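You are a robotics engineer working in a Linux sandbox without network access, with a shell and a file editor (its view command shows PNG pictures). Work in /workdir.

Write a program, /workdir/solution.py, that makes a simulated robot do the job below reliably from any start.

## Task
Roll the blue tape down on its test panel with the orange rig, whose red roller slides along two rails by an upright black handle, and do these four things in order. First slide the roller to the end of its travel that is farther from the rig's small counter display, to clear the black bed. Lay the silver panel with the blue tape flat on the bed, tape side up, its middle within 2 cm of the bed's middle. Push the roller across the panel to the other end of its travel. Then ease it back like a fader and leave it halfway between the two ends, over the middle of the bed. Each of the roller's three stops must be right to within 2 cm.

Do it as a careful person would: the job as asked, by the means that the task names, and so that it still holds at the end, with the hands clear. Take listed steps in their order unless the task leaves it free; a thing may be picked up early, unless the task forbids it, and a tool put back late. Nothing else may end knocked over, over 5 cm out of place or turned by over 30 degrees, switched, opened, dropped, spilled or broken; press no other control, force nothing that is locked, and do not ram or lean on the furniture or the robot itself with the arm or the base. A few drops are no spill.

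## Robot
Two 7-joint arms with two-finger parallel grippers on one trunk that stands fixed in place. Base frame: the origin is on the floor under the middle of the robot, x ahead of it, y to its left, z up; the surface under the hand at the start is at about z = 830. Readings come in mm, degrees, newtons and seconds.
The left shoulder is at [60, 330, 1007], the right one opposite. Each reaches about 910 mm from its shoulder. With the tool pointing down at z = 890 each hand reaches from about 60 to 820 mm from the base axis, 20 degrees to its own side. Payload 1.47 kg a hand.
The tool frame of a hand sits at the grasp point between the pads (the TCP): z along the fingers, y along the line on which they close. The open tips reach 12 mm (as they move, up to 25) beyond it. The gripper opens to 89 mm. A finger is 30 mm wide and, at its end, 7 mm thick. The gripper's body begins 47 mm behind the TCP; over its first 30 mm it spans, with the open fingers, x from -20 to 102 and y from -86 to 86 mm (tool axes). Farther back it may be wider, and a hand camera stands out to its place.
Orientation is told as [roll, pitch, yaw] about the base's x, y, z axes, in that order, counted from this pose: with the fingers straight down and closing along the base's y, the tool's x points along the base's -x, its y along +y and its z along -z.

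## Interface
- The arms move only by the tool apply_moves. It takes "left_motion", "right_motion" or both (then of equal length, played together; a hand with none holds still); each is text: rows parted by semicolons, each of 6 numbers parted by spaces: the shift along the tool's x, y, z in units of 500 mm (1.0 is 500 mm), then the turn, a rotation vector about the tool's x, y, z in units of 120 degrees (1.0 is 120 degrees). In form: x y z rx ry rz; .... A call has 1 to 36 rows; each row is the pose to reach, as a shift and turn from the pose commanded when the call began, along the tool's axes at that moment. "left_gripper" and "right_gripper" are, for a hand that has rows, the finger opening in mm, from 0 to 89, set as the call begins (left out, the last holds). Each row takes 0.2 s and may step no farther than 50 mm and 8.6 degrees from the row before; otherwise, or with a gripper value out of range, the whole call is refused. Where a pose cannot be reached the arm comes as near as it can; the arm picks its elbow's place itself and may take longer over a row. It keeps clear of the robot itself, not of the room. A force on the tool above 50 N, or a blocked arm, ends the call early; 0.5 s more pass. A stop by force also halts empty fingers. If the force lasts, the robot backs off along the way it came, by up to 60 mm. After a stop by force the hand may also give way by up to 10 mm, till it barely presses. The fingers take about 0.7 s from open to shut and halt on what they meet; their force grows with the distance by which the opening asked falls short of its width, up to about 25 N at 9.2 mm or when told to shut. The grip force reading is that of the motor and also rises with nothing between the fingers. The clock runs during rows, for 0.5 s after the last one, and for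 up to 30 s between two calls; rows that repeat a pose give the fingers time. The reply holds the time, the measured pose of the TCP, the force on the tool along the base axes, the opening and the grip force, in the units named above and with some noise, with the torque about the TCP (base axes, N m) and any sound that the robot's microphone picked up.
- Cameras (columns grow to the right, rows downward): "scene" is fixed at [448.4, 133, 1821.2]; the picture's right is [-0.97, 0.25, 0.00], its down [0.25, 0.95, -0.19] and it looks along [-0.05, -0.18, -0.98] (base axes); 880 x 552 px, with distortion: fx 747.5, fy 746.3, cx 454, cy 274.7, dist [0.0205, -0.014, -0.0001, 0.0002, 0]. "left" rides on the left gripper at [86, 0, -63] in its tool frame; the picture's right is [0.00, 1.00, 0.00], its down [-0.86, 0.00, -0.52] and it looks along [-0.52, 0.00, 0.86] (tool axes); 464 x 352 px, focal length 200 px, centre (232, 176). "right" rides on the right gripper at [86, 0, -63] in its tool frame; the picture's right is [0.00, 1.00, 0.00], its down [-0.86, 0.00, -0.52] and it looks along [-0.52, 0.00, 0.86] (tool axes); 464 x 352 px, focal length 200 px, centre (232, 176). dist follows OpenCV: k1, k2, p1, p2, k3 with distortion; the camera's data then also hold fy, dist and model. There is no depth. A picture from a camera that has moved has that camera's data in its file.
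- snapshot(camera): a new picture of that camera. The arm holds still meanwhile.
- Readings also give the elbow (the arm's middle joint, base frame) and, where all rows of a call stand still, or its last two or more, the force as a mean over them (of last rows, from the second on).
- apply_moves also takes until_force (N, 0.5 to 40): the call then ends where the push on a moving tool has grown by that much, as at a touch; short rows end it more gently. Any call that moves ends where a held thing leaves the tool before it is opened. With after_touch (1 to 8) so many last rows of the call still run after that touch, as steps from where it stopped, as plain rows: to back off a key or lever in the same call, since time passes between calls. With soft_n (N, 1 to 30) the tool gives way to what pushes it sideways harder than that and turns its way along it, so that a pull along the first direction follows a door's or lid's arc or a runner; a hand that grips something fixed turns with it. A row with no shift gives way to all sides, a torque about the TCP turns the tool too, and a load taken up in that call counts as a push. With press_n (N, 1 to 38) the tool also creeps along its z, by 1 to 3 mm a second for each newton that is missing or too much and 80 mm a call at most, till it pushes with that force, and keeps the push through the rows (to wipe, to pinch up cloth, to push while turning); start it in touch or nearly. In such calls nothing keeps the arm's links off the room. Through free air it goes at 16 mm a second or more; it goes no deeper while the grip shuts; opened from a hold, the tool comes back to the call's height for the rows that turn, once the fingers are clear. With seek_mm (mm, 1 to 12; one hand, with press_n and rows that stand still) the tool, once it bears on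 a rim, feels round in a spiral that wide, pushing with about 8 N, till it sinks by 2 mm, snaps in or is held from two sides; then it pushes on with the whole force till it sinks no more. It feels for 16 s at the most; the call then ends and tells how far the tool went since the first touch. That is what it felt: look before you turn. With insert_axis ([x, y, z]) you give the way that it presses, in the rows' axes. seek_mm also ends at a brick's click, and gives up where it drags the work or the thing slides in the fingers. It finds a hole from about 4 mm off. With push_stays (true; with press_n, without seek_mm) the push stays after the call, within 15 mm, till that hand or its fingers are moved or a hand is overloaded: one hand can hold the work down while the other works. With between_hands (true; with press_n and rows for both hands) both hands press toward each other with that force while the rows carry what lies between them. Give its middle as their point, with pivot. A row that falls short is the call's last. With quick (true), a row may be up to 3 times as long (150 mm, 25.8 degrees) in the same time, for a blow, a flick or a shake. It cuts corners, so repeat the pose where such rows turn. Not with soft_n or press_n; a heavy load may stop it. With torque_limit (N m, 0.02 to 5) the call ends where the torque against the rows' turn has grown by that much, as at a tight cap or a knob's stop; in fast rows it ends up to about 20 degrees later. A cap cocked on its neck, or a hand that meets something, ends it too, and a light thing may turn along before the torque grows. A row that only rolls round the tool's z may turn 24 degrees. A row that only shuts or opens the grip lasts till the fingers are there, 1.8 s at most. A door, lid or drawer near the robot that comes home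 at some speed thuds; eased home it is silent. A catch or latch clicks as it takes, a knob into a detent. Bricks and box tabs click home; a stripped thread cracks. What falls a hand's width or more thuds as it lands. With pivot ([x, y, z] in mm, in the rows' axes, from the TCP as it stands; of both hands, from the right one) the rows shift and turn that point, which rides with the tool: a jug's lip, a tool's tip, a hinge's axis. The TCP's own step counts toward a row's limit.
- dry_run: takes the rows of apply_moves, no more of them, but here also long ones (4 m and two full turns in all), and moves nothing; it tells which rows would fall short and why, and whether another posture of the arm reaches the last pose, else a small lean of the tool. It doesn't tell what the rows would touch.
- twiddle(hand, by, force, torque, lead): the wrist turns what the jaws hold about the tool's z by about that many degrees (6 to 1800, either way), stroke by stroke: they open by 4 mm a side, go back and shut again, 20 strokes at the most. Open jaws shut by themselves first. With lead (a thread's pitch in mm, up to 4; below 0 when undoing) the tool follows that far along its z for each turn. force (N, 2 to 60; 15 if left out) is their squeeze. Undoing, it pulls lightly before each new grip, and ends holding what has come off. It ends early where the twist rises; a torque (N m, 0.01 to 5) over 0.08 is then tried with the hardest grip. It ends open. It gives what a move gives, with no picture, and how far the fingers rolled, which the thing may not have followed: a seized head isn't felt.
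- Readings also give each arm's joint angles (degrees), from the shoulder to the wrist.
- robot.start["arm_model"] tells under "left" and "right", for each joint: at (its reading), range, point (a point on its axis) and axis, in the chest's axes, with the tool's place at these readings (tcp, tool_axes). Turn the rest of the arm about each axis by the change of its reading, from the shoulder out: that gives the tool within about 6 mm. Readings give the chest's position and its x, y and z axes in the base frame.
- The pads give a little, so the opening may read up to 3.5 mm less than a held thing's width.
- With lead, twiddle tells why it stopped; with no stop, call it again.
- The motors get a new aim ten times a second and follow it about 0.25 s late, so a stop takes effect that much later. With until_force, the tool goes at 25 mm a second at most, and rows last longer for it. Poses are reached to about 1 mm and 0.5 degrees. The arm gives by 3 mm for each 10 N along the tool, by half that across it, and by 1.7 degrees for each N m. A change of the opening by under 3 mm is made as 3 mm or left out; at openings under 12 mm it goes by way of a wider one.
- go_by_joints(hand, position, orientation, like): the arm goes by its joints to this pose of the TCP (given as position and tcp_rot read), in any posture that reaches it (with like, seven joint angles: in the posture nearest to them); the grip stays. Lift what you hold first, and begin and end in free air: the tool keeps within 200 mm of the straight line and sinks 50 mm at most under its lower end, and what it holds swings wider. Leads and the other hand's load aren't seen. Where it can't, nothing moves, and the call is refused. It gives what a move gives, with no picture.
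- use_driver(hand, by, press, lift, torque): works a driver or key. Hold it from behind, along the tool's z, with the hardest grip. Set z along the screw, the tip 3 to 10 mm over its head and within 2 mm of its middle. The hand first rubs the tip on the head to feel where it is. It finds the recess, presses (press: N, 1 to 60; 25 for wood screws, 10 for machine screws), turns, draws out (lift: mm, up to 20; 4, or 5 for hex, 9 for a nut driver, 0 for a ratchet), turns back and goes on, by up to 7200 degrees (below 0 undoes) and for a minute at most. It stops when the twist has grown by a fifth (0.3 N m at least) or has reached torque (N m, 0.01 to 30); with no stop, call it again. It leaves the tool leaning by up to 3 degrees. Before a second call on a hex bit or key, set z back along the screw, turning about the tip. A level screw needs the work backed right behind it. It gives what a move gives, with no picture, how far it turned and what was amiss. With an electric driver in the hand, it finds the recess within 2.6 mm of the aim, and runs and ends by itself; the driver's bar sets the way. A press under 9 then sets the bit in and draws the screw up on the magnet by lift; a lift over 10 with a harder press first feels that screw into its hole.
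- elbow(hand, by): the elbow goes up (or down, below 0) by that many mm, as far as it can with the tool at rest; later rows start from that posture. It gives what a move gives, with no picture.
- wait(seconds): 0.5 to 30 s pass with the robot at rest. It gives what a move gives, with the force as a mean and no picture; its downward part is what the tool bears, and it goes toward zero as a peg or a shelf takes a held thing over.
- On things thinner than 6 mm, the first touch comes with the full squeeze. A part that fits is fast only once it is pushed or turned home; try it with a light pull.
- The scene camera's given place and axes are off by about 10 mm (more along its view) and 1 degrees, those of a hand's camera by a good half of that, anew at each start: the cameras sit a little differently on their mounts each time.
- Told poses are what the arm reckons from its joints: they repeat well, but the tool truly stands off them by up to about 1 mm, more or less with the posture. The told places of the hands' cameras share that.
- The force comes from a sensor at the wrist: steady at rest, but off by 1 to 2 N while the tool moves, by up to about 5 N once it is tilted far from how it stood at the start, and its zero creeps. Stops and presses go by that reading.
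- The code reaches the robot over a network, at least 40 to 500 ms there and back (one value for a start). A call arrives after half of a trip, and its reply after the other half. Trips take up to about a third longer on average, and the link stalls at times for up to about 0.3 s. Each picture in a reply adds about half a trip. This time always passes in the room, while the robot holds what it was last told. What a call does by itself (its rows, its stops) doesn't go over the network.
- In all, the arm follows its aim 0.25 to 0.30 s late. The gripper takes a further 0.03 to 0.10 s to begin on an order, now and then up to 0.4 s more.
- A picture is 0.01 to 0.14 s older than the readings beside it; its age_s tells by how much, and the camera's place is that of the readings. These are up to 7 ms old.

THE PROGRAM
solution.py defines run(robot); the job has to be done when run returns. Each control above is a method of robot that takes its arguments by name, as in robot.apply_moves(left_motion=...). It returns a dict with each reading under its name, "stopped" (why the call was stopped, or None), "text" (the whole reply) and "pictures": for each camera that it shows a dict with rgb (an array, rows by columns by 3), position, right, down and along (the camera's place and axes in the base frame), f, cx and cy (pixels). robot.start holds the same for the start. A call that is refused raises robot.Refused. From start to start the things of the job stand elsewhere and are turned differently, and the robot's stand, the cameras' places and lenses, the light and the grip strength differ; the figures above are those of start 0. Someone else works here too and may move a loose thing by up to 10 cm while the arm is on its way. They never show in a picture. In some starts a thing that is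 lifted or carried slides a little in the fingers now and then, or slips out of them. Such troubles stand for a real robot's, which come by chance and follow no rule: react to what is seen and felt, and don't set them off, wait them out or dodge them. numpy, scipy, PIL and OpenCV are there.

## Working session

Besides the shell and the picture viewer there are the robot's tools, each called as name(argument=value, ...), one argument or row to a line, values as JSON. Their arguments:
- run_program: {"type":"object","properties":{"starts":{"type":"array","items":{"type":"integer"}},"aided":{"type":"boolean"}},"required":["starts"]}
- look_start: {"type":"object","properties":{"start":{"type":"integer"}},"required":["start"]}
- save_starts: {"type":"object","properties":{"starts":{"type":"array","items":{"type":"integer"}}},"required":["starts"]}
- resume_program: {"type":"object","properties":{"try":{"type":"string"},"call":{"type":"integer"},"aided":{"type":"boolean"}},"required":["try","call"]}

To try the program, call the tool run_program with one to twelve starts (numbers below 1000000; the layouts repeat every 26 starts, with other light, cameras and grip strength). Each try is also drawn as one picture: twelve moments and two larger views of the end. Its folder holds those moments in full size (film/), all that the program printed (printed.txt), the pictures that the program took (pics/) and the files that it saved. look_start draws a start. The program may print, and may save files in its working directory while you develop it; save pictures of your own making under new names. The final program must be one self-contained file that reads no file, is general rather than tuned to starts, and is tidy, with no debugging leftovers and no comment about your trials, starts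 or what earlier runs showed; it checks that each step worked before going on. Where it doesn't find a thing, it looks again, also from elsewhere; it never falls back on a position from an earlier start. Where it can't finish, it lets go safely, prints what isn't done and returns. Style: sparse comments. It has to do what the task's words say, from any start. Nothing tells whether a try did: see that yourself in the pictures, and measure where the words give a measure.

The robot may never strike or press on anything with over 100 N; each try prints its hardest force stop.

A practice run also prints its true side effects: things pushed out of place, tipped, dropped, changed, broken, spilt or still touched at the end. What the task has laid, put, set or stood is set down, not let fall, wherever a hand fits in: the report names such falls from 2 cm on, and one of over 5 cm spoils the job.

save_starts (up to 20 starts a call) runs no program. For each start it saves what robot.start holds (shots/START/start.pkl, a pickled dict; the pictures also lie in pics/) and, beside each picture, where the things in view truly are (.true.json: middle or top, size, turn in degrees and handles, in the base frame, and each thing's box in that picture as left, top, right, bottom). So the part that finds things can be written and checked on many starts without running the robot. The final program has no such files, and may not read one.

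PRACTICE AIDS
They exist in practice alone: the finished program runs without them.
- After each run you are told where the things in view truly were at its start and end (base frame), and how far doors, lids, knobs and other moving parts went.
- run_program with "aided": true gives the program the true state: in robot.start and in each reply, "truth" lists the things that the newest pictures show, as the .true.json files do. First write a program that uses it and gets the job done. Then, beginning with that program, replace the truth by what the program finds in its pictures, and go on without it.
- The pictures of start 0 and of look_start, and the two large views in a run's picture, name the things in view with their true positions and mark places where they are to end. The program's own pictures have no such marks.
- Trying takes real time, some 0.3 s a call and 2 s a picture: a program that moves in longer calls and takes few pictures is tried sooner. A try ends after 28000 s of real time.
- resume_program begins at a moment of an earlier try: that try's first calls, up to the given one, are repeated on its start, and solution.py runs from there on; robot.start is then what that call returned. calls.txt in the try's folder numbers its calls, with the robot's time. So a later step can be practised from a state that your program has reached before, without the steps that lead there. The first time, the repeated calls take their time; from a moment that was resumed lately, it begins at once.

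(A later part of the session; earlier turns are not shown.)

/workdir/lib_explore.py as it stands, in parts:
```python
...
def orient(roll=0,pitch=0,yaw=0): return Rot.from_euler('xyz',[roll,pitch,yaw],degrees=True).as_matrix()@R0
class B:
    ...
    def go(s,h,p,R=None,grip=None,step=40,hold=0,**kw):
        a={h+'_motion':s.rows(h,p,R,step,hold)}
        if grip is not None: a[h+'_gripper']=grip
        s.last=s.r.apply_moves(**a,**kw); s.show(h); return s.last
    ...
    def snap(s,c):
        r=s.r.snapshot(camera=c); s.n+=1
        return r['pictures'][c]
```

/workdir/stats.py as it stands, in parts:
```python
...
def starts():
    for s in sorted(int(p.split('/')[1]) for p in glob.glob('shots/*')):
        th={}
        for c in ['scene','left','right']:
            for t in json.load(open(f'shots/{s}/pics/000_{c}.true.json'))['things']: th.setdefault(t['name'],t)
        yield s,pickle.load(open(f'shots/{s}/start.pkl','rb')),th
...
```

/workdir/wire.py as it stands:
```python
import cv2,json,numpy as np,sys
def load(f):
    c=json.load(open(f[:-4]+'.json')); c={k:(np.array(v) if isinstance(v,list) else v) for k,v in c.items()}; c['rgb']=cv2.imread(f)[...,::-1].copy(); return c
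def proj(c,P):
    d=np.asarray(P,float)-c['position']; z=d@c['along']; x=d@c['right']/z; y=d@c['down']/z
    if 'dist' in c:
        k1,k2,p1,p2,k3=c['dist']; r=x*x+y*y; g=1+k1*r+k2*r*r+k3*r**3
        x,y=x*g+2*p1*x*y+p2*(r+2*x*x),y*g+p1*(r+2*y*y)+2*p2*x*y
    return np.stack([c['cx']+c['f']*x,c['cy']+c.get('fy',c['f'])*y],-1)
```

```bash
cd /workdir; cat > vision.py <<'E'
import cv2
import numpy as np
from scipy.ndimage import gaussian_filter1d, map_coordinates
from scipy.optimize import least_squares
from scipy.spatial.transform import Rotation

TABLE_Z = 830.0
UP = np.array([0.0, 0.0, 1.0])

# The rig, in mm from the middle of its bed: x toward the rails, y along them, z up.
BED_Z = TABLE_Z + 25.0
BED_HALF = (38.0, 165.0)
PLATE_X = (-57.0, 85.0)
PLATE_HALF_Y = 215.0
COUNTER_Y = 143.0
HALF_TRAVEL = 120.0
ROLLER_RADIUS, ROLLER_HALF_WIDTH = 42.0, 22.5
HANDLE_X, HANDLE_Z, HANDLE_WIDTH = 60.0, 180.0, 28.0

PANEL_WIDTH, PANEL_THICKNESS = 50.0, 3.0
TAPE_LENGTH, TAPE_WIDTH = 120.0, 24.0


def turn(axis, degrees):
    return Rotation.from_euler(axis, degrees, degrees=True).as_matrix()


def grid(*ranges):
    return np.stack(np.meshgrid(*ranges, indexing="ij"), -1).astype(float)


class Frame:
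    """A level frame: an origin and a yaw in degrees."""

    def __init__(self, origin, yaw):
        self.origin = np.array(origin, float)
        self.yaw = float(yaw)
        self.axes = turn("z", yaw)

    def to_base(self, points):
        return np.asarray(points, float) @ self.axes.T + self.origin

    def to_local(self, points):
        return (np.asarray(points, float) - self.origin) @ self.axes


class Camera:
    """A camera's colour cast and the error of its mount (shift in mm, turn in degrees)."""

    def __init__(self, picture):
        pixels = picture["rgb"].reshape(-1, 3) + 1.0
        self.cast = np.median(pixels / pixels.mean(1, keepdims=True), 0)
        self.mount = np.zeros(6)


class View:
    """One picture with its colour masks and its geometry."""

    def __init__(self, camera, picture):
        self.camera = camera
        self.position = np.array(picture["position"], float)
        self.axes = np.column_stack([picture[k] for k in ("right", "down", "along")])
        self.focal = np.array([picture["f"], picture.get("fy", picture["f"])])
        self.centre = np.array([picture["cx"], picture["cy"]]) - 0.5
        self.radial = picture.get("dist", (0.0, 0.0))[:2]
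        rgb = (picture["rgb"] / camera.cast / 255).astype(np.float32)
        self.warmth = rgb[..., 0] - rgb[..., 2]
        hsv = cv2.cvtColor(cv2.GaussianBlur(rgb, (0, 0), 0.7), cv2.COLOR_RGB2HSV)
        hue, saturation, self.value = cv2.split(hsv)
        lit = self.value > 0.1
        self.orange = lit & (saturation > 0.45) & (hue > 19) & (hue < 42)
        self.red = lit & (saturation > 0.4) & ((hue < 15) | (hue > 350))
        self.blue = lit & (saturation > 0.28) & (hue > 195) & (hue < 232)

    def pose(self):
        mount = self.camera.mount
        tilt = Rotation.from_rotvec(mount[3:], degrees=True).as_matrix()
        return self.position + self.axes @ mount[:3], self.axes @ tilt

    def lens(self, xy):
        r2 = (xy ** 2).sum(-1, keepdims=True).clip(max=2.0)
        return 1 + self.radial[0] * r2 + self.radial[1] * r2 ** 2

    def project(self, points):
        position, axes = self.pose()
        local = (points - position) @ axes
        xy = local[..., :2] / np.maximum(local[..., 2:], 1e-3)
        return xy * self.lens(xy) * self.focal + self.centre

    def sample(self, image, points):
        pixels = np.moveaxis(self.project(points)[..., ::-1], -1, 0)
        return map_coordinates(image.astype(np.float32), pixels, order=1)

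    def on_level(self, pixels, z):
        position, axes = self.pose()
        xy = (pixels - self.centre) / self.focal
        rays = np.c_[xy / self.lens(xy), np.ones(len(xy))] @ axes.T
        return position + rays * (position[2] - z) / np.maximum(-rays[:, 2:], 1e-3)


def spot_rig(view):
    """Rough pose of the orange plate with the black bed in it, and how well it matches."""
    cell = 5.0
    plane = grid(np.arange(100, 1000, cell), np.arange(-800, 800, cell), [BED_Z])[:, :, 0]
    orange = view.sample(view.orange, plane)
    span = np.arange(-52, 53) * cell
    best = (0.0, None)
    for yaw in range(-45, 46, 3):
        x, y, _ = np.moveaxis(grid(span, span, [0])[:, :, 0] @ turn("z", yaw), -1, 0)
        bed = (abs(x) < BED_HALF[0]) & (abs(y) < BED_HALF[1])
        plate = (x > PLATE_X[0]) & (x < PLATE_X[1]) & (abs(y) < PLATE_HALF_Y) & ~bed
        kernel = (plate / plate.sum() - bed / bed.sum()).astype(np.float32)
        score = cv2.filter2D(orange, -1, kernel, borderType=cv2.BORDER_CONSTANT)
        peak = np.unravel_index(score.argmax(), score.shape)
        if score[peak] > best[0]:
            best = (score[peak], Frame(plane[peak], yaw))
    return best


def bed_outline():
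    """Points on the bed's edges and their outward normals."""
    points, normals = [], []
    for sign in (-1, 1):
        for y in np.linspace(-1, 1, 41) * (BED_HALF[1] - 8):
            points.append((sign * BED_HALF[0], y, 0))
            normals.append((sign, 0, 0))
        for x in np.linspace(-1, 1, 15) * (BED_HALF[0] - 8):
            points.append((x, sign * BED_HALF[1], 0))
            normals.append((0, sign, 0))
    return np.array(points, float), np.array(normals, float)


def bed_edges(view, rig, reach):
    """Where black turns to orange near the expected outline: points, pixels, pixel normals."""
    points, normals = bed_outline()
    step, margin = 0.5, 14
    offsets = np.arange(-reach - margin * step, reach + margin * step + step, step)
    lines = rig.to_base(points[:, None] + normals[:, None] * offsets[:, None])
    warmth, orange = view.sample(view.warmth, lines), view.sample(view.orange, lines)
    value = view.sample(view.value, lines)
    slope = gaussian_filter1d(warmth, 2.0, axis=1, order=1).clip(0)
    peak = slope[:, margin:-margin].argmax(1) + margin
    rows = np.arange(len(points))
    inner, outer = (rows, peak - margin), (rows, peak + margin)
    good = ((orange[outer] > 0.9) & (warmth[inner] < 0.25 * warmth[outer])
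            & (value[inner] > 0) & (value[inner] < 0.6 * value[outer]))
    near = abs(np.arange(len(offsets)) - peak[:, None]) <= margin
    weight = (slope - 0.3 * slope[rows, peak][:, None]).clip(0) * near + 1e-9
    found = points + normals * (weight @ offsets / weight.sum(1))[:, None]
    pixels = view.project(rig.to_base(found))
    along = view.project(rig.to_base(found + np.cross(UP, normals))) - pixels
    across = along[:, ::-1] * (1, -1) / (np.linalg.norm(along, axis=1, keepdims=True) + 1e-9)
    return points[good], pixels[good], across[good]


def fit_rig(views, rig):
    """Fit the rig's pose and the cameras' mounts to the bed's edges.

    Returns the pose and, for each view, how many edge points agree with it.
    """
    cameras = list(dict.fromkeys(view.camera for view in views))
    spread = np.tile([6.0, 6.0, 6.0, 0.6, 0.6, 0.6], len(cameras))

    def unpack(x):
        for camera, mount in zip(cameras, x[3:].reshape(-1, 6)):
            camera.mount = mount.copy()
        return Frame((x[0], x[1], BED_Z), x[2])

    def misses(x, edges):
        frame = unpack(x)
        return [((view.project(frame.to_base(points)) - pixels) * across).sum(1)
                for view, (points, pixels, across) in zip(views, edges)]

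    def residuals(x, edges, scale):
        miss = np.concatenate(misses(x, edges))
        return np.r_[np.sign(miss) * np.sqrt(np.log1p((miss / scale) ** 2)), x[3:] / spread]

    x = np.concatenate([rig.origin[:2], [rig.yaw]] + [camera.mount for camera in cameras])
    for reach, scale in ((25, 4.0), (12, 1.5), (5, 0.6), (3, 0.5)):
        edges = [bed_edges(view, unpack(x), reach) for view in views]
        x = least_squares(residuals, x, args=(edges, scale), x_scale="jac", max_nfev=30).x
    return unpack(x), [int((abs(miss) < 1.0).sum()) for miss in misses(x, edges)]


def find_counter(view, rig):
    """The end (+1 or -1) at which the counter hides the plate's orange side, or None."""
    patch = grid([PLATE_X[0]], np.linspace(-25, 25, 11), [-16, -12, -8]).reshape(-1, 3)
    orange = {end: view.sample(view.orange, rig.to_base(patch + (0, end * COUNTER_Y, 0))).mean()
              for end in (-1, 1)}
    end = min(orange, key=orange.get)
    return end if orange[end] < 0.15 and orange[-end] > 0.4 else None


def find_roller(view, rig):
    """The roller's place along the rails: where its outline holds the most red, or None."""
    angles = np.radians(np.arange(0, 360, 10))
    rims = np.array([(x, ROLLER_RADIUS * np.sin(a), ROLLER_RADIUS * (1 + np.cos(a)))
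                     for x in (-ROLLER_HALF_WIDTH, ROLLER_HALF_WIDTH) for a in angles])
    places = np.arange(-HALF_TRAVEL - 15, HALF_TRAVEL + 16)
    counts, areas = [], []
    for y in places:
        hull = cv2.convexHull(view.project(rig.to_base(rims + (0, y, 0))).astype(np.float32))
        outline = np.zeros(view.red.shape, np.uint8)
        cv2.fillConvexPoly(outline, (hull * 16).clip(-1e6, 1e6).astype(np.int32), 1, shift=4)
        counts.append(view.red[outline > 0].sum())
        areas.append(cv2.contourArea(hull))
    counts = np.array(counts)
    if counts.max() < 0.25 * areas[counts.argmax()]:
        return None
    return places[counts >= 0.97 * counts.max()].mean()


def tape_frame(points):
    """The pose of a strip of tape, y along it, if these points make up one."""
    if len(points) < 12:
        return None
    middle, (width, length), yaw = cv2.minAreaRect(points[:, :2].astype(np.float32))
    if width > length:
        width, length, yaw = length, width, yaw + 90
    if abs(length - TAPE_LENGTH) > 12 or abs(width - TAPE_WIDTH) > 9:
        return None
    return Frame((*middle, points[0, 2]), (yaw + 90) % 180 - 90)


def find_tapes(view, z):
    """All strips of blue tape that lie at height z."""
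    count, labels = cv2.connectedComponents(view.blue.astype(np.uint8))
    strips = []
    for label in np.flatnonzero(np.bincount(labels.ravel(), minlength=count)[1:] > 12) + 1:
        strip = tape_frame(view.on_level(np.argwhere(labels == label)[:, ::-1], z))
        if strip is not None:
            strips.append(strip)
    return strips
E
cat > t1.py <<'E'
from stats import starts
from vision import *
import time
np.set_printoptions(suppress=True,linewidth=200,precision=1)
out=[]
for s,st,th in starts():
    bed=np.array(th['roll-down rig bed']['top']);pn=np.array(th['taped test panel']['centre'])
    cams={k:Camera(p) for k,p in st['pictures'].items()}
    V={k:View(cams[k],p) for k,p in st['pictures'].items()}
    t=time.time()
    sp={k:spot_rig(v) for k,v in V.items()}
    line=f'{s} '+' '.join(f'{k[0]} {sc:.2f} {(r.origin-bed)[:2]} {r.yaw:.0f}' for k,(sc,r) in sp.items())
    rig,n=fit_rig([V['left'],V['right']],max(sp.values(),key=lambda a:a[0])[1])
    tp={k[0]:[(f.origin-pn)[:2].round(0).tolist() for f in find_tapes(v,833)] for k,v in V.items()}
    if s%3==0 or s==108: print(line,'| fit',(rig.origin-bed)[:2],round(rig.yaw,1),n,find_counter(V['right'],rig),find_roller(V['right'],rig),find_roller(V['left'],rig),tp,round(time.time()-t,1))
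    out.append(np.r_[(rig.origin-bed)[:2],rig.yaw,cams['left'].mount,[sp[k][0] for k in sp]])
out=np.array(out); np.set_printoptions(precision=2);print(out.mean(0),out.std(0),out.min(0),out.max(0),sep='\n')
E
python3 t1.py
```

```text
0 s 0.77 [ 0. 10.] 0 r 0.76 [10.  5.] 0 l 0.71 [5. 5.] 3 | fit [-6.   3.1] 0.7 [98, 100] -1 -49.0 -45.5 {'s': [[3.0, 4.0]], 'r': [[-6.0, -4.0]], 'l': [[-4.0, -7.0]]} 0.4
3 s 0.68 [-25.   0.] 0 r 0.76 [-5. 15.] 0 l 0.72 [ 0. -5.] 0 | fit [-14.3   3.8] 0.3 [97, 101] None -49.5 -47.5 {'s': [[-26.0, -9.0]], 'r': [[-14.0, -2.0]], 'l': [[-13.0, -4.0]]} 0.4
6 s 0.61 [15. 15.] 0 r 0.76 [ 5. 15.] 0 l 0.73 [ 0. -5.] 0 | fit [-13.1   3.4] 0.1 [98, 100] -1 -49.5 -47.5 {'s': [[-168.0, -831.0], [13.0, 7.0]], 'r': [[-11.0, -0.0]], 'l': [[-12.0, -2.0]]} 0.4
9 s 0.67 [ 5. 10.] 0 r 0.73 [ 0. -5.] 0 l 0.71 [  0. -10.] 0 | fit [-8.6 -2.6] -0.3 [96, 100] -1 -50.0 -48.0 {'s': [[6.0, 3.0]], 'r': [[-3.0, -6.0]], 'l': [[-2.0, -10.0]]} 0.4
12 s 0.75 [-5. 25.] 0 r 0.76 [ 5. -5.] 0 l 0.74 [-5. 10.] 0 | fit [-13.9   2. ] -0.1 [99, 100] -1 -49.0 -47.0 {'s': [[-6.0, 26.0]], 'r': [[-11.0, -5.0]], 'l': [[-12.0, -5.0]]} 0.4
15 s 0.62 [25. 15.] 0 r 0.80 [  5. -10.] 0 l 0.73 [5. 5.] 0 | fit [-12.3   0.5] 0.3 [98, 100] -1 -49.0 -46.5 {'s': [[24.0, 9.0]], 'r': [[-12.0, -7.0]], 'l': [[-12.0, -8.0]]} 0.4
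18 s 0.81 [-20.   0.] 0 r 0.76 [ 0. 10.] 0 l 0.66 [-10.   0.] 0 | fit [-15.1  -0. ] -0.0 [91, 99] -1 -49.0 -47.0 {'s': [[-19.0, 0.0]], 'r': [], 'l': [[-10.0, -10.0]]} 0.3
21 s 0.64 [-5. 10.] 0 r 0.78 [10. 15.] 0 l 0.75 [0. 0.] 0 | fit [-12.5   6.3] -0.2 [98, 100] -1 -50.5 -47.5 {'s': [[-2.0, 3.0]], 'r': [[-9.0, 1.0]], 'l': [[-8.0, -1.0]]} 0.3
24 s 0.72 [ 5. 10.] 0 r 0.78 [5. 0.] 0 l 0.71 [ 10. -25.] 0 | fit [-6.8 -1.4] 0.0 [98, 100] -1 -48.5 -45.5 {'s': [[5.0, 4.0]], 'r': [], 'l': [[-1.0, -15.0]]} 0.3
102 s 0.63 [ 0. -5.] 0 r 0.78 [ 0. 10.] 0 l 0.73 [ 5. -5.] 0 | fit [-7.2  0.5] -0.0 [98, 100] -1 -49.0 -46.5 {'s': [[2.0, -18.0]], 'r': [], 'l': [[-4.0, -9.0]]} 0.4
105 s 0.63 [ 5. 10.] 0 r 0.77 [  0. -10.] 0 l 0.76 [0. 5.] 0 | fit [-14.5  -0.2] -0.5 [98, 100] -1 -49.0 -47.0 {'s': [[10.0, 4.0]], 'r': [[-9.0, -5.0]], 'l': [[-10.0, -6.0]]} 0.4
108 s 0.60 [25.  0.] 0 r 0.44 [ -5. -15.] 0 l 0.74 [-5.  5.] 0 | fit [-5.9 -5.4] 0.1 [98, 69] None -47.5 -49.0 {'s': [[23.0, -5.0]], 'r': [], 'l': [[-5.0, -14.0]]} 0.3
111 s 0.77 [15.  0.] 0 r 0.78 [-5. -5.] 0 l 0.77 [5. 5.] 0 | fit [-13.7   3.1] 0.3 [98, 100] None -49.0 -47.0 {'s': [[13.0, -7.0]], 'r': [[-12.0, -3.0]], 'l': [[-12.0, -5.0]]} 0.4
114 s 0.73 [-15.  10.] 0 r 0.75 [5. 5.] 0 l 0.75 [0. 5.] 0 | fit [-11.6   3.3] -0.1 [95, 101] -1 -48.5 -46.0 {'s': [[-16.0, 3.0]], 'r': [[-8.0, -2.0]], 'l': [[-8.0, -5.0]]} 0.4
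117 s 0.74 [ 10. -10.] 0 r 0.76 [-10.  10.] 0 l 0.75 [-5.  0.] 0 | fit [-16.2   4.2] 0.4 [97, 101] -1 -49.0 -48.0 {'s': [[12.0, -11.0]], 'r': [], 'l': [[-13.0, -4.0]]} 0.4
120 s 0.69 [-5. 25.] 0 r 0.79 [5. 0.] 0 l 0.73 [0. 5.] 0 | fit [-10.2   3.5] 0.1 [98, 100] -1 -49.0 -47.0 {'s': [[-291.0, -849.0], [-5.0, 12.0]], 'r': [[-7.0, -6.0]], 'l': [[-8.0, -4.0]]} 0.4
123 s 0.67 [10.  0.] 0 r 0.77 [  0. -15.] 0 l 0.75 [-10.   5.] 0 | fit [-18.6  -4.4] -0.5 [98, 100] -1 -50.0 -45.5 {'s': [[10.0, -6.0]], 'r': [[-13.0, -11.0]], 'l': [[-14.0, -15.0]]} 0.4
126 s 0.63 [0. 5.] 0 r 0.77 [ 5. -5.] 0 l 0.76 [-5.  5.] 0 | fit [-8.7 -0.5] -0.0 [98, 100] -1 -50.0 -46.0 {'s': [[2.0, -3.0]], 'r': [[-7.0, -6.0]], 'l': [[-6.0, -9.0]]} 0.4
129 s 0.61 [20. 15.] 0 r 0.76 [15. 10.] 0 l 0.72 [5. 0.] 3 | fit [-13.8   7.2] 0.5 [95, 101] -1 -48.5 -46.0 {'s': [[19.0, 10.0]], 'r': [[-13.0, 2.0]], 'l': [[-13.0, -1.0]]} 0.4
132 s 0.74 [ -5. -15.] 0 r 0.74 [ -5. -10.] 0 l 0.73 [ 0. 10.] 0 | fit [-7.  -0.8] -0.0 [97, 100] -1 -49.5 -48.0 {'s': [[2.0, -15.0]], 'r': [[-4.0, -5.0]], 'l': [[-2.0, -7.0]]} 0.4
135 s 0.81 [ 5. 10.] 0 r 0.72 [-5. -5.] 0 l 0.70 [ -5. -10.] 0 | fit [-16.6  -0.7] 0.1 [96, 100] None -48.5 None {'s': [[8.0, 2.0]], 'r': [[-13.0, -6.0]], 'l': [[-13.0, -6.0]]} 0.4
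138 s 0.71 [10. 10.] 0 r 0.75 [-5.  5.] 0 l 0.73 [ 0. -5.] 0 | fit [-12.7   2. ] -0.2 [98, 101] -1 -49.0 -46.5 {'s': [[11.0, -2.0]], 'r': [[-8.0, -4.0]], 'l': [[-7.0, -7.0]]} 0.4
[-12.27   1.43   0.05  -2.09  -4.59   7.25   0.63  -0.12   0.02   0.7    0.76   0.74]
[3.93 3.35 0.23 2.1  3.14 5.39 0.34 0.36 0.27 0.06 0.05 0.02]
[-21.65  -5.43  -0.48  -6.34 -13.73  -6.46  -0.13  -0.83  -0.5    0.57   0.44   0.66]
[-3.94 10.63  0.69  2.31  1.81 16.77  1.46  1.28  0.64  0.82  0.83  0.79]
```

```bash
cd /workdir; cat lib_explore.py > solution.py; cat >> solution.py <<'E'
def run(robot):
    b=B(robot)
    T={t['name']:t for t in robot.start['truth']}
    bed=np.array(T['roll-down rig bed']['top']); P=np.array(T['taped test panel']['centre'])
    E=lambda a,d:Rot.from_euler(a,d,degrees=True).as_matrix()
    b.go('left',[360,300,1200],orient())
    b.go('right',bed+[-110,-20,250],orient()); b.snap('right')
    b.go('right',bed+[-110,-50,260],E('x',25)@orient(yaw=-80)); b.snap('right')
    b.go('right',bed+[-130,-40,150],orient(pitch=-10)); b.snap('right')
    b.go('right',[330,-380,1180],orient())
    b.go('left',bed+[-110,100,240],orient()); b.snap('left')
    b.go('left',bed+[-110,60,240],E('x',-25)@orient(yaw=90)); b.snap('left')
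    b.go('left',bed+[-140,70,110],E('x',-20)@orient(yaw=90)); b.snap('left')
    b.go('left',P+[0,0,150],orient(yaw=90)); b.snap('left')
    b.go('left',P+[0,0,55],orient(yaw=90),grip=64); b.snap('left')
E
```

```text
(no output)
```

run_program(
  starts=[4,17,11,108,121,135],
  aided=true,
)

```text
start 4: the program ran to its end; ended at 25 s after 18 calls; force stops 0; side effects: none; picture: runs/008_start4/film.png
truly, at the start (base frame, mm): roll-down rig handle middle [693.0, -180.0, 947.0], slid to 170.0 (shut 0.0, open 240.0); taped test panel middle [610.0, 212.0, 831.0], turned -89.0 degrees; roll-down rig bed top [630.0, -130.0, 855.0], turned -90.0 degrees; roll-down rig fork middle [630.0, -180.0, 937.0], slid to -0.0 (shut 0.0, open 12.0)
truly, at the end (base frame, mm): roll-down rig handle middle [693.0, -180.0, 947.0], slid to 170.0 (shut 0.0, open 240.0); taped test panel middle [610.0, 212.0, 831.0], turned -89.0 degrees; roll-down rig bed top [630.0, -130.0, 855.0], turned -90.0 degrees; first goods-in bench drawer middle [590.0, 275.0, 659.0], slid to 0.0 (shut 0.0, open 360.0); tape dispenser middle [850.0, 270.0, 866.0], turned -82.0 degrees; taped test panel middle [648.0, 500.0, 831.0], turned -90.0 degrees; tape roll middle [870.0, 50.0, 842.0], turned -95.0 degrees; taped test panel middle [748.0, 500.0, 831.0], turned -90.0 degrees; roll-down rig roller middle [630.0, -180.0, 897.0], turned to -0.0 degrees (shut 0.0, open 360.0); tape roll middle [870.0, -80.0, 842.0], turned -90.0 degrees; roll-down rig fork middle [630.0, -180.0, 937.0], slid to -0.0 (shut 0.0, open 12.0); second goods-in bench drawer middle [590.0, -175.0, 659.0], slid to 0.0 (shut 0.0, open 360.0)
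truly, parts that move: roll-down rig handle slides from 0 (shut) to 240 (open) mm: 170 at the start, 170 to 170 on the way, 170 at the end; roll-down rig fork slides from 0 (shut) to 12 (open) mm: -0 at the start, -0 to -0 on the way, -0 at the end; roll-down rig roller turns from 0 (shut) to 360 (open) degrees: -0 at the start, -0 to -0 on the way, -0 at the end; second goods-in bench drawer slides from 0 (shut) to 360 (open) mm: 0 at the start, 0 to 0 on the way, 0 at the end; first goods-in bench drawer slides from 0 (shut) to 360 (open) mm: 0 at the start, 0 to 0 on the way, 0 at the end; bench vice jaw slides from 0 (shut) to 80 (open) mm: 0 at the start, 0 to 0 on the way, 0 at the end
left 1.8 [359.8, 300.5, 1199.7] [-0.1, -0.1, 0.0] F [0.4, -0.1, 0.2] T [0.02, 0.05, 0.01] w 88.8 0.0 J [28.4, -29.1, -14.1, 104.1, -6.9, 104.1, -165.7] None []
right 4.0 [520.4, -149.6, 1104.3] [-0.2, 0.1, -0.1] F [0.0, -0.1, 0.0] T [0.03, 0.0, 0.0] w 88.8 0.0 J [65.9, 5.7, -47.4, 89.7, 4.0, 86.7, -161.6] None []
right 7.0 [519.7, -180.4, 1115.5] [4.6, 25.0, -78.9] F [0.1, -0.3, -0.1] T [0.0, 0.02, 0.0] w 88.8 0.0 J [64.3, -5.7, -55.1, 100.5, 20.8, 79.3, -94.2] None []
right 10.0 [500.5, -170.1, 1005.2] [0.0, -10.2, 0.1] F [0.1, -0.2, -0.1] T [0.01, 0.02, 0.02] w 88.8 0.1 J [71.3, -12.6, -46.4, 122.2, -15.8, 58.1, -147.9] None []
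right 12.5 [328.8, -379.3, 1180.6] [0.0, -0.3, 0.0] F [0.0, 0.0, -0.3] T [-0.01, 0.02, -0.02] w 88.8 0.0 J [55.1, -47.6, -31.3, 110.1, -24.3, 110.9, -156.4] None []
left 15.9 [520.4, -29.6, 1096.3] [0.0, -0.1, 0.0] F [0.1, 0.0, 0.1] T [0.0, 0.01, -0.01] w 88.8 0.0 J [38.1, 24.3, -0.1, 63.5, 0.1, 92.1, -142.0] None []
left 19.9 [519.7, -71.1, 1093.1] [0.3, 25.0, 90.0] F [0.1, -0.2, 0.6] T [0.06, 0.02, -0.01] w 88.8 0.1 J [38.2, 14.6, -5.1, 84.1, 23.8, 69.0, -62.9] None []
left 21.4 [489.9, -59.8, 964.9] [0.0, 20.2, 90.1] F [0.1, -0.2, 0.6] T [0.05, 0.01, -0.01] w 88.8 0.0 J [44.4, 12.8, -7.9, 105.8, 23.0, 51.3, -65.9] None []
left 23.6 [610.1, 212.6, 981.8] [0.1, -0.1, 90.2] F [0.1, -0.2, 0.1] T [0.04, 0.02, 0.02] w 88.8 0.1 J [27.4, 18.3, -18.1, 92.0, 5.8, 70.7, -81.6] None []
left 25.1 [609.8, 211.9, 886.2] [0.2, -0.2, 89.8] F [0.2, 0.0, 0.1] T [-0.01, 0.03, 0.0] w 64.0 0.1 J [28.8, 23.3, -19.1, 101.3, 8.8, 57.1, -83.9] None []

start 17: the program ran to its end; ended at 26 s after 18 calls; force stops 0; side effects: none; picture: runs/008_start17/film.png
truly, at the start (base frame, mm): roll-down rig handle middle [643.0, -230.0, 947.0], slid to 170.0 (shut 0.0, open 240.0); taped test panel middle [492.0, 150.0, 831.0], turned -89.0 degrees; roll-down rig bed top [580.0, -180.0, 855.0], turned -90.0 degrees; roll-down rig fork middle [580.0, -230.0, 937.0], slid to -0.0 (shut 0.0, open 12.0); roll-down rig roller middle [580.0, -230.0, 897.0], turned to -0.0 degrees (shut 0.0, open 360.0)
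truly, at the end (base frame, mm): roll-down rig handle middle [643.0, -230.0, 947.0], slid to 170.0 (shut 0.0, open 240.0); taped test panel middle [492.0, 150.0, 831.0], turned -89.0 degrees; roll-down rig bed top [580.0, -180.0, 855.0], turned -90.0 degrees; first goods-in bench drawer middle [540.0, 225.0, 659.0], slid to 0.0 (shut 0.0, open 360.0); tape dispenser middle [800.0, 220.0, 866.0], turned -82.0 degrees; tape roll middle [820.0, 0.0, 842.0], turned -95.0 degrees; roll-down rig fork middle [580.0, -230.0, 937.0], slid to -0.0 (shut 0.0, open 12.0); roll-down rig roller middle [580.0, -230.0, 897.0], turned to -0.0 degrees (shut 0.0, open 360.0); taped test panel middle [700.0, 503.0, 831.0], turned -90.0 degrees; tape roll middle [820.0, -130.0, 842.0], turned -90.0 degrees; second goods-in bench drawer middle [540.0, -225.0, 659.0], slid to 0.0 (shut 0.0, open 360.0)
truly, parts that move: roll-down rig handle slides from 0 (shut) to 240 (open) mm: 170 at the start, 170 to 170 on the way, 170 at the end; roll-down rig fork slides from 0 (shut) to 12 (open) mm: -0 at the start, -0 to -0 on the way, -0 at the end; roll-down rig roller turns from 0 (shut) to 360 (open) degrees: -0 at the start, -0 to -0 on the way, -0 at the end; second goods-in bench drawer slides from 0 (shut) to 360 (open) mm: 0 at the start, 0 to 0 on the way, 0 at the end; first goods-in bench drawer slides from 0 (shut) to 360 (open) mm: 0 at the start, 0 to 0 on the way, 0 at the end; bench vice jaw slides from 0 (shut) to 80 (open) mm: 0 at the start, 0 to 0 on the way, 0 at the end
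left 2.8 [360.2, 299.2, 1200.2] [-0.1, 0.1, 0.0] F [0.2, -0.1, 0.1] T [0.02, 0.03, 0.0] w 88.9 0.0 J [27.6, -28.6, -13.6, 103.7, -6.6, 104.3, -166.0] None []
right 4.7 [470.8, -200.4, 1105.4] [-0.1, 0.1, -0.1] F [0.3, -0.1, 0.1] T [0.01, 0.03, 0.0] w 88.9 0.2 J [73.2, -14.0, -48.2, 103.4, -10.4, 86.2, -153.3] None []
right 7.6 [468.7, -229.6, 1115.0] [4.8, 24.8, -78.9] F [0.7, -0.4, -0.5] T [0.07, 0.1, 0.04] w 88.9 0.1 J [57.2, -21.8, -46.6, 111.4, 9.2, 78.5, -89.4] None []
right 10.6 [450.5, -220.3, 1004.5] [0.0, -9.8, 0.0] F [-0.4, -0.1, 0.1] T [0.01, -0.06, 0.0] w 88.9 0.0 J [65.4, -28.7, -41.4, 132.9, -26.0, 62.5, -143.0] None []
right 12.8 [329.5, -380.4, 1179.4] [0.0, -0.6, 0.3] F [-0.5, -0.2, -0.1] T [0.04, -0.06, 0.01] w 88.9 0.2 J [55.0, -47.9, -31.3, 110.5, -24.6, 110.5, -156.8] None []
left 16.4 [470.2, -78.3, 1095.5] [0.0, 0.1, 0.0] F [0.0, 0.0, -0.3] T [-0.01, 0.01, 0.0] w 88.9 0.1 J [40.9, 23.0, 5.7, 65.6, -2.1, 91.5, -133.9] None []
left 20.4 [469.9, -120.2, 1093.7] [-0.2, 25.0, 90.0] F [-0.4, 0.0, 0.5] T [0.05, -0.04, 0.02] w 88.9 0.0 J [41.0, 11.9, 0.5, 88.2, 20.3, 64.0, -54.9] None []
left 21.9 [440.4, -110.0, 965.5] [-0.2, 20.2, 90.0] F [-0.6, 0.2, 0.2] T [-0.01, -0.07, 0.02] w 88.9 0.0 J [42.7, 11.7, 2.4, 107.8, 18.5, 47.4, -56.0] None []
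left 24.1 [492.6, 149.9, 982.1] [0.3, -0.2, 89.9] F [0.2, -0.4, -0.1] T [0.07, 0.03, -0.01] w 88.9 0.0 J [30.0, -0.5, -7.3, 114.9, -0.1, 65.9, -67.4] None []
left 25.6 [492.1, 149.9, 885.6] [0.1, -0.2, 89.9] F [0.5, -0.6, 0.0] T [0.09, 0.08, 0.0] w 64.1 0.1 J [29.3, 5.6, -6.8, 124.4, 0.6, 50.1, -67.9] None []

start 11: the program ran to its end; ended at 21 s after 18 calls; force stops 0; side effects: none; picture: runs/008_start11/film.png
truly, at the start (base frame, mm): roll-down rig handle middle [543.0, -130.0, 947.0], slid to 170.0 (shut 0.0, open 240.0); taped test panel middle [366.0, 258.0, 831.0], turned -89.0 degrees; roll-down rig bed top [480.0, -80.0, 855.0], turned -90.0 degrees; roll-down rig fork middle [480.0, -130.0, 937.0], slid to -0.0 (shut 0.0, open 12.0); roll-down rig roller middle [480.0, -130.0, 897.0], turned to -0.0 degrees (shut 0.0, open 360.0)
truly, at the end (base frame, mm): roll-down rig handle middle [543.0, -130.0, 947.0], slid to 170.0 (shut 0.0, open 240.0); taped test panel middle [366.0, 258.0, 831.0], turned -89.0 degrees; roll-down rig bed top [480.0, -80.0, 855.0], turned -90.0 degrees; tape dispenser middle [700.0, 320.0, 866.0], turned -82.0 degrees; taped test panel middle [600.0, 517.0, 831.0], turned -90.0 degrees; roll-down rig fork middle [480.0, -130.0, 937.0], slid to -0.0 (shut 0.0, open 12.0); tape roll middle [720.0, 100.0, 842.0], turned -95.0 degrees; roll-down rig roller middle [480.0, -130.0, 897.0], turned to -0.0 degrees (shut 0.0, open 360.0); taped test panel middle [700.0, 517.0, 831.0], turned -90.0 degrees
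truly, parts that move: roll-down rig handle slides from 0 (shut) to 240 (open) mm: 170 at the start, 170 to 170 on the way, 170 at the end; roll-down rig fork slides from 0 (shut) to 12 (open) mm: -0 at the start, -0 to -0 on the way, -0 at the end; roll-down rig roller turns from 0 (shut) to 360 (open) degrees: -0 at the start, -0 to -0 on the way, -0 at the end; second goods-in bench drawer slides from 0 (shut) to 360 (open) mm: 0 at the start, 0 to 0 on the way, 0 at the end; first goods-in bench drawer slides from 0 (shut) to 360 (open) mm: 0 at the start, 0 to 0 on the way, 0 at the end; bench vice jaw slides from 0 (shut) to 80 (open) mm: 0 at the start, 0 to 0 on the way, 0 at the end; bench vice screw bar turns from 0 (shut) to 200 (open) degrees: 0 at the start, 0 to 0 on the way, 0 at the end
left 1.4 [359.5, 299.8, 1199.8] [-0.2, 0.0, -0.1] F [0.0, -0.2, -0.4] T [0.02, 0.0, 0.0] w 89.0 0.1 J [61.9, -36.6, -31.3, 103.0, -18.9, 108.3, -150.4] None []
right 2.7 [369.6, -99.8, 1105.3] [-0.1, 0.1, 0.0] F [-0.2, 0.1, 0.0] T [-0.02, -0.04, -0.01] w 89.0 0.0 J [67.0, -19.5, -24.6, 111.8, -8.0, 86.2, -135.7] None []
right 5.6 [370.6, -129.9, 1114.4] [4.8, 24.8, -79.0] F [0.1, 0.3, 0.2] T [-0.07, 0.0, 0.0] w 89.0 0.1 J [49.4, -33.3, -22.4, 126.7, 10.3, 72.1, -73.0] None []
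right 8.5 [349.0, -120.5, 1005.0] [-0.2, -10.0, 0.2] F [0.3, -0.3, 0.0] T [0.04, 0.05, 0.0] w 89.0 0.1 J [62.0, -31.4, -18.7, 139.8, -18.7, 64.3, -127.6] None []
right 10.8 [330.0, -380.6, 1179.5] [0.4, 0.1, 0.0] F [0.1, -0.7, -0.3] T [0.08, 0.02, -0.01] w 89.0 0.1 J [54.1, -46.9, -31.6, 110.0, -23.7, 110.5, -157.4] None []
left 13.0 [370.1, 19.4, 1094.9] [0.1, 0.0, 0.0] F [-0.1, 0.0, -0.3] T [0.0, -0.01, 0.01] w 89.0 0.0 J [70.9, -8.1, -23.6, 104.0, -3.4, 83.6, -132.1] None []
left 16.1 [369.6, -19.7, 1095.5] [0.0, 25.1, 90.0] F [0.1, -0.1, -0.1] T [-0.01, 0.03, -0.02] w 89.0 0.0 J [64.1, -17.1, -20.5, 119.3, 13.9, 59.9, -51.7] None []
left 17.6 [340.3, -9.6, 964.3] [-0.1, 20.1, 89.8] F [0.2, 0.3, 0.2] T [-0.03, 0.03, -0.01] w 89.0 0.1 J [63.3, -15.5, -17.3, 138.1, 13.6, 42.9, -53.0] None []
left 19.7 [365.2, 257.7, 982.0] [0.2, 0.1, 90.0] F [-0.6, 0.4, -0.1] T [-0.02, -0.09, 0.0] w 89.0 0.0 J [44.4, -35.4, -26.1, 142.8, -15.5, 70.6, -62.0] None []
left 21.0 [365.9, 258.2, 886.2] [0.1, -0.2, 90.1] F [-0.1, 0.3, -0.2] T [-0.04, -0.02, 0.0] w 64.0 0.0 J [43.6, -27.8, -30.3, 154.0, -17.6, 51.9, -62.5] None []

start 108: the program ran to its end; ended at 28 s after 18 calls; force stops 0; side effects: none; picture: runs/008_start108/film.png
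truly, at the start (base frame, mm): roll-down rig handle middle [693.0, -180.0, 947.0], slid to 170.0 (shut 0.0, open 240.0); taped test panel middle [610.0, 212.0, 831.0], turned -89.0 degrees; roll-down rig bed top [630.0, -130.0, 855.0], turned -90.0 degrees
truly, at the end (base frame, mm): roll-down rig handle middle [693.0, -180.0, 947.0], slid to 170.0 (shut 0.0, open 240.0); taped test panel middle [610.0, 212.0, 831.0], turned -89.0 degrees; first goods-in bench drawer middle [590.0, 275.0, 659.0], slid to 0.0 (shut 0.0, open 360.0); tape dispenser middle [850.0, 270.0, 866.0], turned -82.0 degrees; taped test panel middle [648.0, 500.0, 831.0], turned -90.0 degrees; tape roll middle [870.0, 50.0, 842.0], turned -95.0 degrees; taped test panel middle [748.0, 500.0, 831.0], turned -90.0 degrees; roll-down rig roller middle [630.0, -180.0, 897.0], turned to -0.0 degrees (shut 0.0, open 360.0); roll-down rig fork middle [630.0, -180.0, 937.0], slid to -0.0 (shut 0.0, open 12.0); bench vice jaw middle [455.0, 630.0, 900.0], slid to 0.0 (shut 0.0, open 80.0); second goods-in bench drawer middle [590.0, -175.0, 659.0], slid to 0.0 (shut 0.0, open 360.0)
truly, parts that move: roll-down rig handle slides from 0 (shut) to 240 (open) mm: 170 at the start, 170 to 170 on the way, 170 at the end; roll-down rig fork slides from 0 (shut) to 12 (open) mm: -0 at the start, -0 to -0 on the way, -0 at the end; roll-down rig roller turns from 0 (shut) to 360 (open) degrees: -0 at the start, -0 to -0 on the way, -0 at the end; second goods-in bench drawer slides from 0 (shut) to 360 (open) mm: 0 at the start, 0 to 0 on the way, 0 at the end; first goods-in bench drawer slides from 0 (shut) to 360 (open) mm: 0 at the start, 0 to 0 on the way, 0 at the end; bench vice jaw slides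 from 0 (shut) to 80 (open) mm: 0 at the start, 0 to 0 on the way, 0 at the end
left 1.9 [359.6, 300.3, 1199.6] [-0.2, 0.0, -0.1] F [-0.2, -0.6, -0.1] T [0.08, -0.02, 0.01] w 88.8 0.0 J [31.6, -29.4, -16.0, 103.9, -7.9, 104.4, -164.5] None []
right 6.2 [519.5, -151.0, 1106.0] [0.1, 0.0, -0.1] F [0.1, 0.2, 0.2] T [-0.03, 0.02, 0.0] w 88.8 0.0 J [-89.0, -36.0, 81.3, 87.7, 35.9, 97.0, 175.4] None []
right 9.0 [519.1, -157.4, 1106.8] [4.5, 5.4, -20.5] F [-0.1, 0.0, 0.2] T [-0.01, -0.02, -0.01] w 88.8 0.1 J [-122.2, -80.7, 40.7, 81.6, 91.6, 145.7, 175.3] None []
right 11.1 [499.5, -170.6, 1005.2] [-0.2, -9.9, -0.1] F [0.0, 0.0, 0.1] T [0.0, 0.0, 0.01] w 88.8 0.1 J [-107.0, -105.2, 41.2, 114.9, 91.8, 132.0, 148.0] None []
right 14.8 [332.5, -379.8, 1178.9] [0.2, 0.2, 0.4] F [-0.2, 0.1, 0.2] T [-0.02, -0.02, 0.0] w 88.8 0.1 J [-117.8, -69.2, 31.9, 105.2, 41.7, 132.5, 105.3] None []
left 17.6 [520.1, -30.4, 1096.8] [0.0, -0.1, 0.0] F [0.3, 0.2, 0.7] T [-0.02, 0.05, 0.01] w 88.8 0.2 J [40.2, 24.5, -3.2, 63.1, 1.3, 92.3, -142.7] None []
left 21.2 [520.1, -69.9, 1093.5] [-0.1, 25.1, 89.8] F [-0.1, -0.2, 0.1] T [0.05, -0.01, -0.01] w 88.8 0.1 J [40.5, 14.3, -8.0, 84.6, 24.6, 68.8, -63.7] None []
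left 23.1 [490.0, -59.4, 964.5] [0.3, 20.1, 90.3] F [0.2, 0.3, -0.3] T [-0.03, 0.04, 0.0] w 88.8 0.1 J [46.2, 13.1, -9.9, 105.5, 23.6, 51.8, -66.1] None []
left 26.0 [609.8, 211.6, 982.3] [-0.3, -0.1, 90.0] F [0.2, -0.3, -0.6] T [0.05, 0.04, -0.01] w 88.8 0.1 J [31.9, 18.5, -23.3, 92.4, 7.5, 70.4, -82.8] None []
left 27.8 [610.1, 212.6, 887.1] [0.0, -0.3, 90.1] F [-0.2, -0.2, 0.1] T [0.04, -0.02, 0.01] w 64.0 0.0 J [30.5, 23.4, -21.1, 101.4, 9.5, 57.0, -84.1] None []

start 121: the program ran to its end; ended at 29 s after 18 calls; force stops 0; side effects: none; picture: runs/008_start121/film.png
truly, at the start (base frame, mm): roll-down rig handle middle [643.0, -230.0, 947.0], slid to 170.0 (shut 0.0, open 240.0); taped test panel middle [492.0, 150.0, 831.0], turned -89.0 degrees; roll-down rig bed top [580.0, -180.0, 855.0], turned -90.0 degrees; roll-down rig fork middle [580.0, -230.0, 937.0], slid to -0.0 (shut 0.0, open 12.0); roll-down rig roller middle [580.0, -230.0, 897.0], turned to -0.0 degrees (shut 0.0, open 360.0)
truly, at the end (base frame, mm): roll-down rig handle middle [643.0, -230.0, 947.0], slid to 170.0 (shut 0.0, open 240.0); taped test panel middle [492.0, 150.0, 831.0], turned -89.0 degrees; roll-down rig bed top [580.0, -180.0, 855.0], turned -90.0 degrees; first goods-in bench drawer middle [540.0, 225.0, 659.0], slid to 0.0 (shut 0.0, open 360.0); tape dispenser middle [800.0, 220.0, 866.0], turned -82.0 degrees; tape roll middle [820.0, 0.0, 842.0], turned -95.0 degrees; roll-down rig fork middle [580.0, -230.0, 937.0], slid to -0.0 (shut 0.0, open 12.0); roll-down rig roller middle [580.0, -230.0, 897.0], turned to -0.0 degrees (shut 0.0, open 360.0); taped test panel middle [700.0, 503.0, 831.0], turned -90.0 degrees; tape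 roll middle [820.0, -130.0, 842.0], turned -90.0 degrees; second goods-in bench drawer middle [540.0, -225.0, 659.0], slid to 0.0 (shut 0.0, open 360.0)
truly, parts that move: roll-down rig handle slides from 0 (shut) to 240 (open) mm: 170 at the start, 170 to 170 on the way, 170 at the end; roll-down rig fork slides from 0 (shut) to 12 (open) mm: -0 at the start, -0 to -0 on the way, -0 at the end; roll-down rig roller turns from 0 (shut) to 360 (open) degrees: -0 at the start, -0 to -0 on the way, -0 at the end; bench vice jaw slides from 0 (shut) to 80 (open) mm: 0 at the start, 0 to 0 on the way, 0 at the end; bench vice screw bar turns from 0 (shut) to 200 (open) degrees: 0 at the start, 0 to 0 on the way, 0 at the end; second goods-in bench drawer slides from 0 (shut) to 360 (open) mm: 0 at the start, 0 to 0 on the way, 0 at the end; first goods-in bench drawer slides from 0 (shut) to 360 (open) mm: 0 at the start, 0 to 0 on the way, 0 at the end
left 2.1 [359.0, 300.5, 1199.4] [-0.1, 0.0, -0.1] F [-0.1, -0.1, -0.6] T [0.0, -0.02, 0.0] w 88.7 0.1 J [34.1, -29.9, -17.4, 104.1, -8.7, 104.5, -163.4] None []
right 4.2 [470.0, -200.6, 1104.4] [0.0, 0.3, 0.0] F [0.7, -0.5, -0.4] T [0.06, 0.07, 0.0] w 88.7 0.2 J [70.3, -13.4, -46.0, 103.7, -9.5, 86.0, -154.2] None []
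right 7.8 [469.9, -229.3, 1115.8] [4.8, 24.6, -79.0] F [0.1, -0.3, -0.1] T [0.03, 0.02, 0.0] w 88.7 0.0 J [55.0, -20.7, -45.0, 111.1, 10.3, 78.8, -90.2] None []
right 11.3 [450.2, -219.3, 1004.8] [-0.3, -10.0, 0.4] F [0.2, -0.2, 0.0] T [0.02, 0.04, 0.01] w 88.7 0.1 J [63.5, -27.9, -39.7, 133.1, -25.1, 62.0, -143.9] None []
right 14.1 [328.8, -380.9, 1178.6] [0.5, -0.1, -0.2] F [0.1, 0.1, -0.2] T [-0.01, 0.0, 0.0] w 88.7 0.1 J [53.4, -47.2, -31.2, 110.5, -23.5, 110.1, -157.5] None []
left 17.2 [470.6, -80.5, 1096.1] [0.0, -0.1, -0.1] F [-0.2, -0.1, 0.2] T [0.03, -0.04, 0.0] w 88.7 0.1 J [45.2, 23.4, -0.2, 64.8, 0.0, 91.7, -135.1] None []
left 20.9 [471.0, -119.3, 1094.1] [0.1, 25.0, 90.5] F [0.0, 0.3, -0.3] T [-0.05, -0.01, 0.0] w 88.7 0.1 J [45.7, 12.2, -5.2, 87.8, 21.8, 64.7, -55.4] None []
left 23.1 [440.0, -110.4, 965.4] [-0.2, 20.2, 89.6] F [0.1, 0.2, -0.1] T [-0.02, 0.01, 0.01] w 88.7 0.1 J [52.3, 11.8, -7.9, 107.7, 21.3, 48.1, -58.2] None []
left 26.0 [491.2, 151.0, 981.3] [0.2, -0.2, 90.1] F [0.1, 0.2, -0.2] T [-0.02, 0.01, 0.01] w 88.7 0.0 J [39.6, -0.8, -16.9, 115.4, -0.4, 65.6, -67.1] None []
left 28.1 [492.2, 149.4, 885.3] [-0.1, -0.1, 90.1] F [0.2, -0.1, 0.2] T [0.02, 0.01, 0.0] w 63.9 0.1 J [38.5, 5.7, -16.1, 124.6, 2.0, 49.9, -68.7] None []

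start 135: the program ran to its end; ended at 28 s after 18 calls; force stops 0; side effects: none; picture: runs/008_start135/film.png
truly, at the start (base frame, mm): roll-down rig handle middle [593.0, -230.0, 947.0], slid to 170.0 (shut 0.0, open 240.0); taped test panel middle [436.0, 119.0, 831.0], turned -89.0 degrees; roll-down rig bed top [530.0, -180.0, 855.0], turned -90.0 degrees; roll-down rig fork middle [530.0, -230.0, 937.0], slid to -0.0 (shut 0.0, open 12.0); roll-down rig roller middle [530.0, -230.0, 897.0], turned to -0.0 degrees (shut 0.0, open 360.0)
truly, at the end (base frame, mm): roll-down rig handle middle [593.0, -230.0, 947.0], slid to 170.0 (shut 0.0, open 240.0); taped test panel middle [436.0, 119.0, 831.0], turned -89.0 degrees; roll-down rig bed top [530.0, -180.0, 855.0], turned -90.0 degrees; first goods-in bench drawer middle [490.0, 225.0, 659.0], slid to 0.0 (shut 0.0, open 360.0); tape dispenser middle [750.0, 220.0, 866.0], turned -82.0 degrees; roll-down rig fork middle [530.0, -230.0, 937.0], slid to -0.0 (shut 0.0, open 12.0); tape roll middle [770.0, 0.0, 842.0], turned -95.0 degrees; roll-down rig roller middle [530.0, -230.0, 897.0], turned to -0.0 degrees (shut 0.0, open 360.0); taped test panel middle [577.0, 450.0, 831.0], turned -90.0 degrees; taped test panel middle [677.0, 450.0, 831.0], turned -90.0 degrees; second goods-in bench drawer middle [490.0, -225.0, 659.0], slid to 0.0 (shut 0.0, open 360.0); tape roll middle [770.0, -130.0, 842.0], turned -90.0 degrees
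truly, parts that move: roll-down rig handle slides from 0 (shut) to 240 (open) mm: 170 at the start, 170 to 170 on the way, 170 at the end; roll-down rig fork slides from 0 (shut) to 12 (open) mm: -0 at the start, -0 to -0 on the way, -0 at the end; roll-down rig roller turns from 0 (shut) to 360 (open) degrees: -0 at the start, -0 to -0 on the way, -0 at the end; bench vice jaw slides from 0 (shut) to 80 (open) mm: 0 at the start, 0 to 0 on the way, 0 at the end; second goods-in bench drawer slides from 0 (shut) to 360 (open) mm: 0 at the start, 0 to 0 on the way, 0 at the end; first goods-in bench drawer slides from 0 (shut) to 360 (open) mm: 0 at the start, 0 to 0 on the way, 0 at the end
left 2.1 [359.7, 300.3, 1200.4] [-0.2, -0.1, -0.1] F [-0.2, -0.3, -0.1] T [0.03, -0.03, 0.0] w 88.8 0.1 J [27.9, -29.1, -13.8, 104.0, -6.7, 104.1, -166.0] None []
right 3.7 [420.2, -199.1, 1104.7] [-0.1, 0.2, 0.0] F [0.2, -0.2, -0.2] T [0.03, 0.03, -0.01] w 88.8 0.0 J [71.2, -24.9, -39.6, 111.8, -15.5, 88.1, -145.1] None []
right 7.0 [420.0, -230.1, 1115.3] [4.8, 24.7, -79.0] F [-0.1, 0.1, 0.5] T [-0.04, 0.03, -0.05] w 88.8 0.1 J [51.0, -31.6, -37.7, 119.8, 5.4, 78.6, -84.3] None []
right 10.4 [399.7, -219.8, 1005.6] [0.2, -10.1, 0.2] F [0.0, -0.3, -0.5] T [0.06, -0.02, 0.01] w 88.8 0.0 J [62.3, -38.8, -34.5, 140.4, -28.5, 66.5, -137.6] None []
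right 13.0 [330.2, -379.9, 1179.6] [-0.1, -0.2, 0.0] F [-0.1, 0.2, -0.3] T [-0.03, -0.02, 0.0] w 88.8 0.0 J [56.1, -47.9, -31.7, 110.1, -25.0, 111.1, -155.9] None []
left 16.6 [420.9, -78.9, 1095.7] [0.0, 0.0, 0.1] F [0.3, -0.1, 0.1] T [0.01, 0.05, 0.0] w 88.8 0.1 J [41.4, 14.7, 8.8, 77.5, -2.2, 88.0, -129.9] None []
left 20.1 [420.3, -119.3, 1095.3] [0.3, 25.2, 90.4] F [-0.3, 0.3, 0.0] T [-0.04, -0.04, 0.02] w 88.8 0.1 J [40.6, 4.5, 4.8, 97.7, 19.7, 61.0, -51.4] None []
left 23.1 [390.0, -111.4, 963.5] [-0.1, 19.8, 89.6] F [-0.3, 0.1, -0.2] T [-0.01, -0.05, 0.03] w 88.8 0.1 J [42.3, 5.9, 7.3, 115.8, 17.2, 44.5, -51.8] None []
left 25.7 [435.4, 119.9, 981.5] [-0.2, -0.1, 90.1] F [-0.3, 0.2, -0.4] T [-0.02, -0.05, 0.01] w 88.8 0.1 J [30.9, -8.1, -1.5, 123.4, -0.4, 64.6, -60.4] None []
left 27.5 [435.8, 118.6, 886.1] [0.4, 0.1, 90.1] F [-0.1, -0.2, 0.2] T [0.03, -0.03, 0.0] w 64.0 0.0 J [30.4, -0.9, -1.2, 132.1, 0.3, 49.1, -60.9] None []
```

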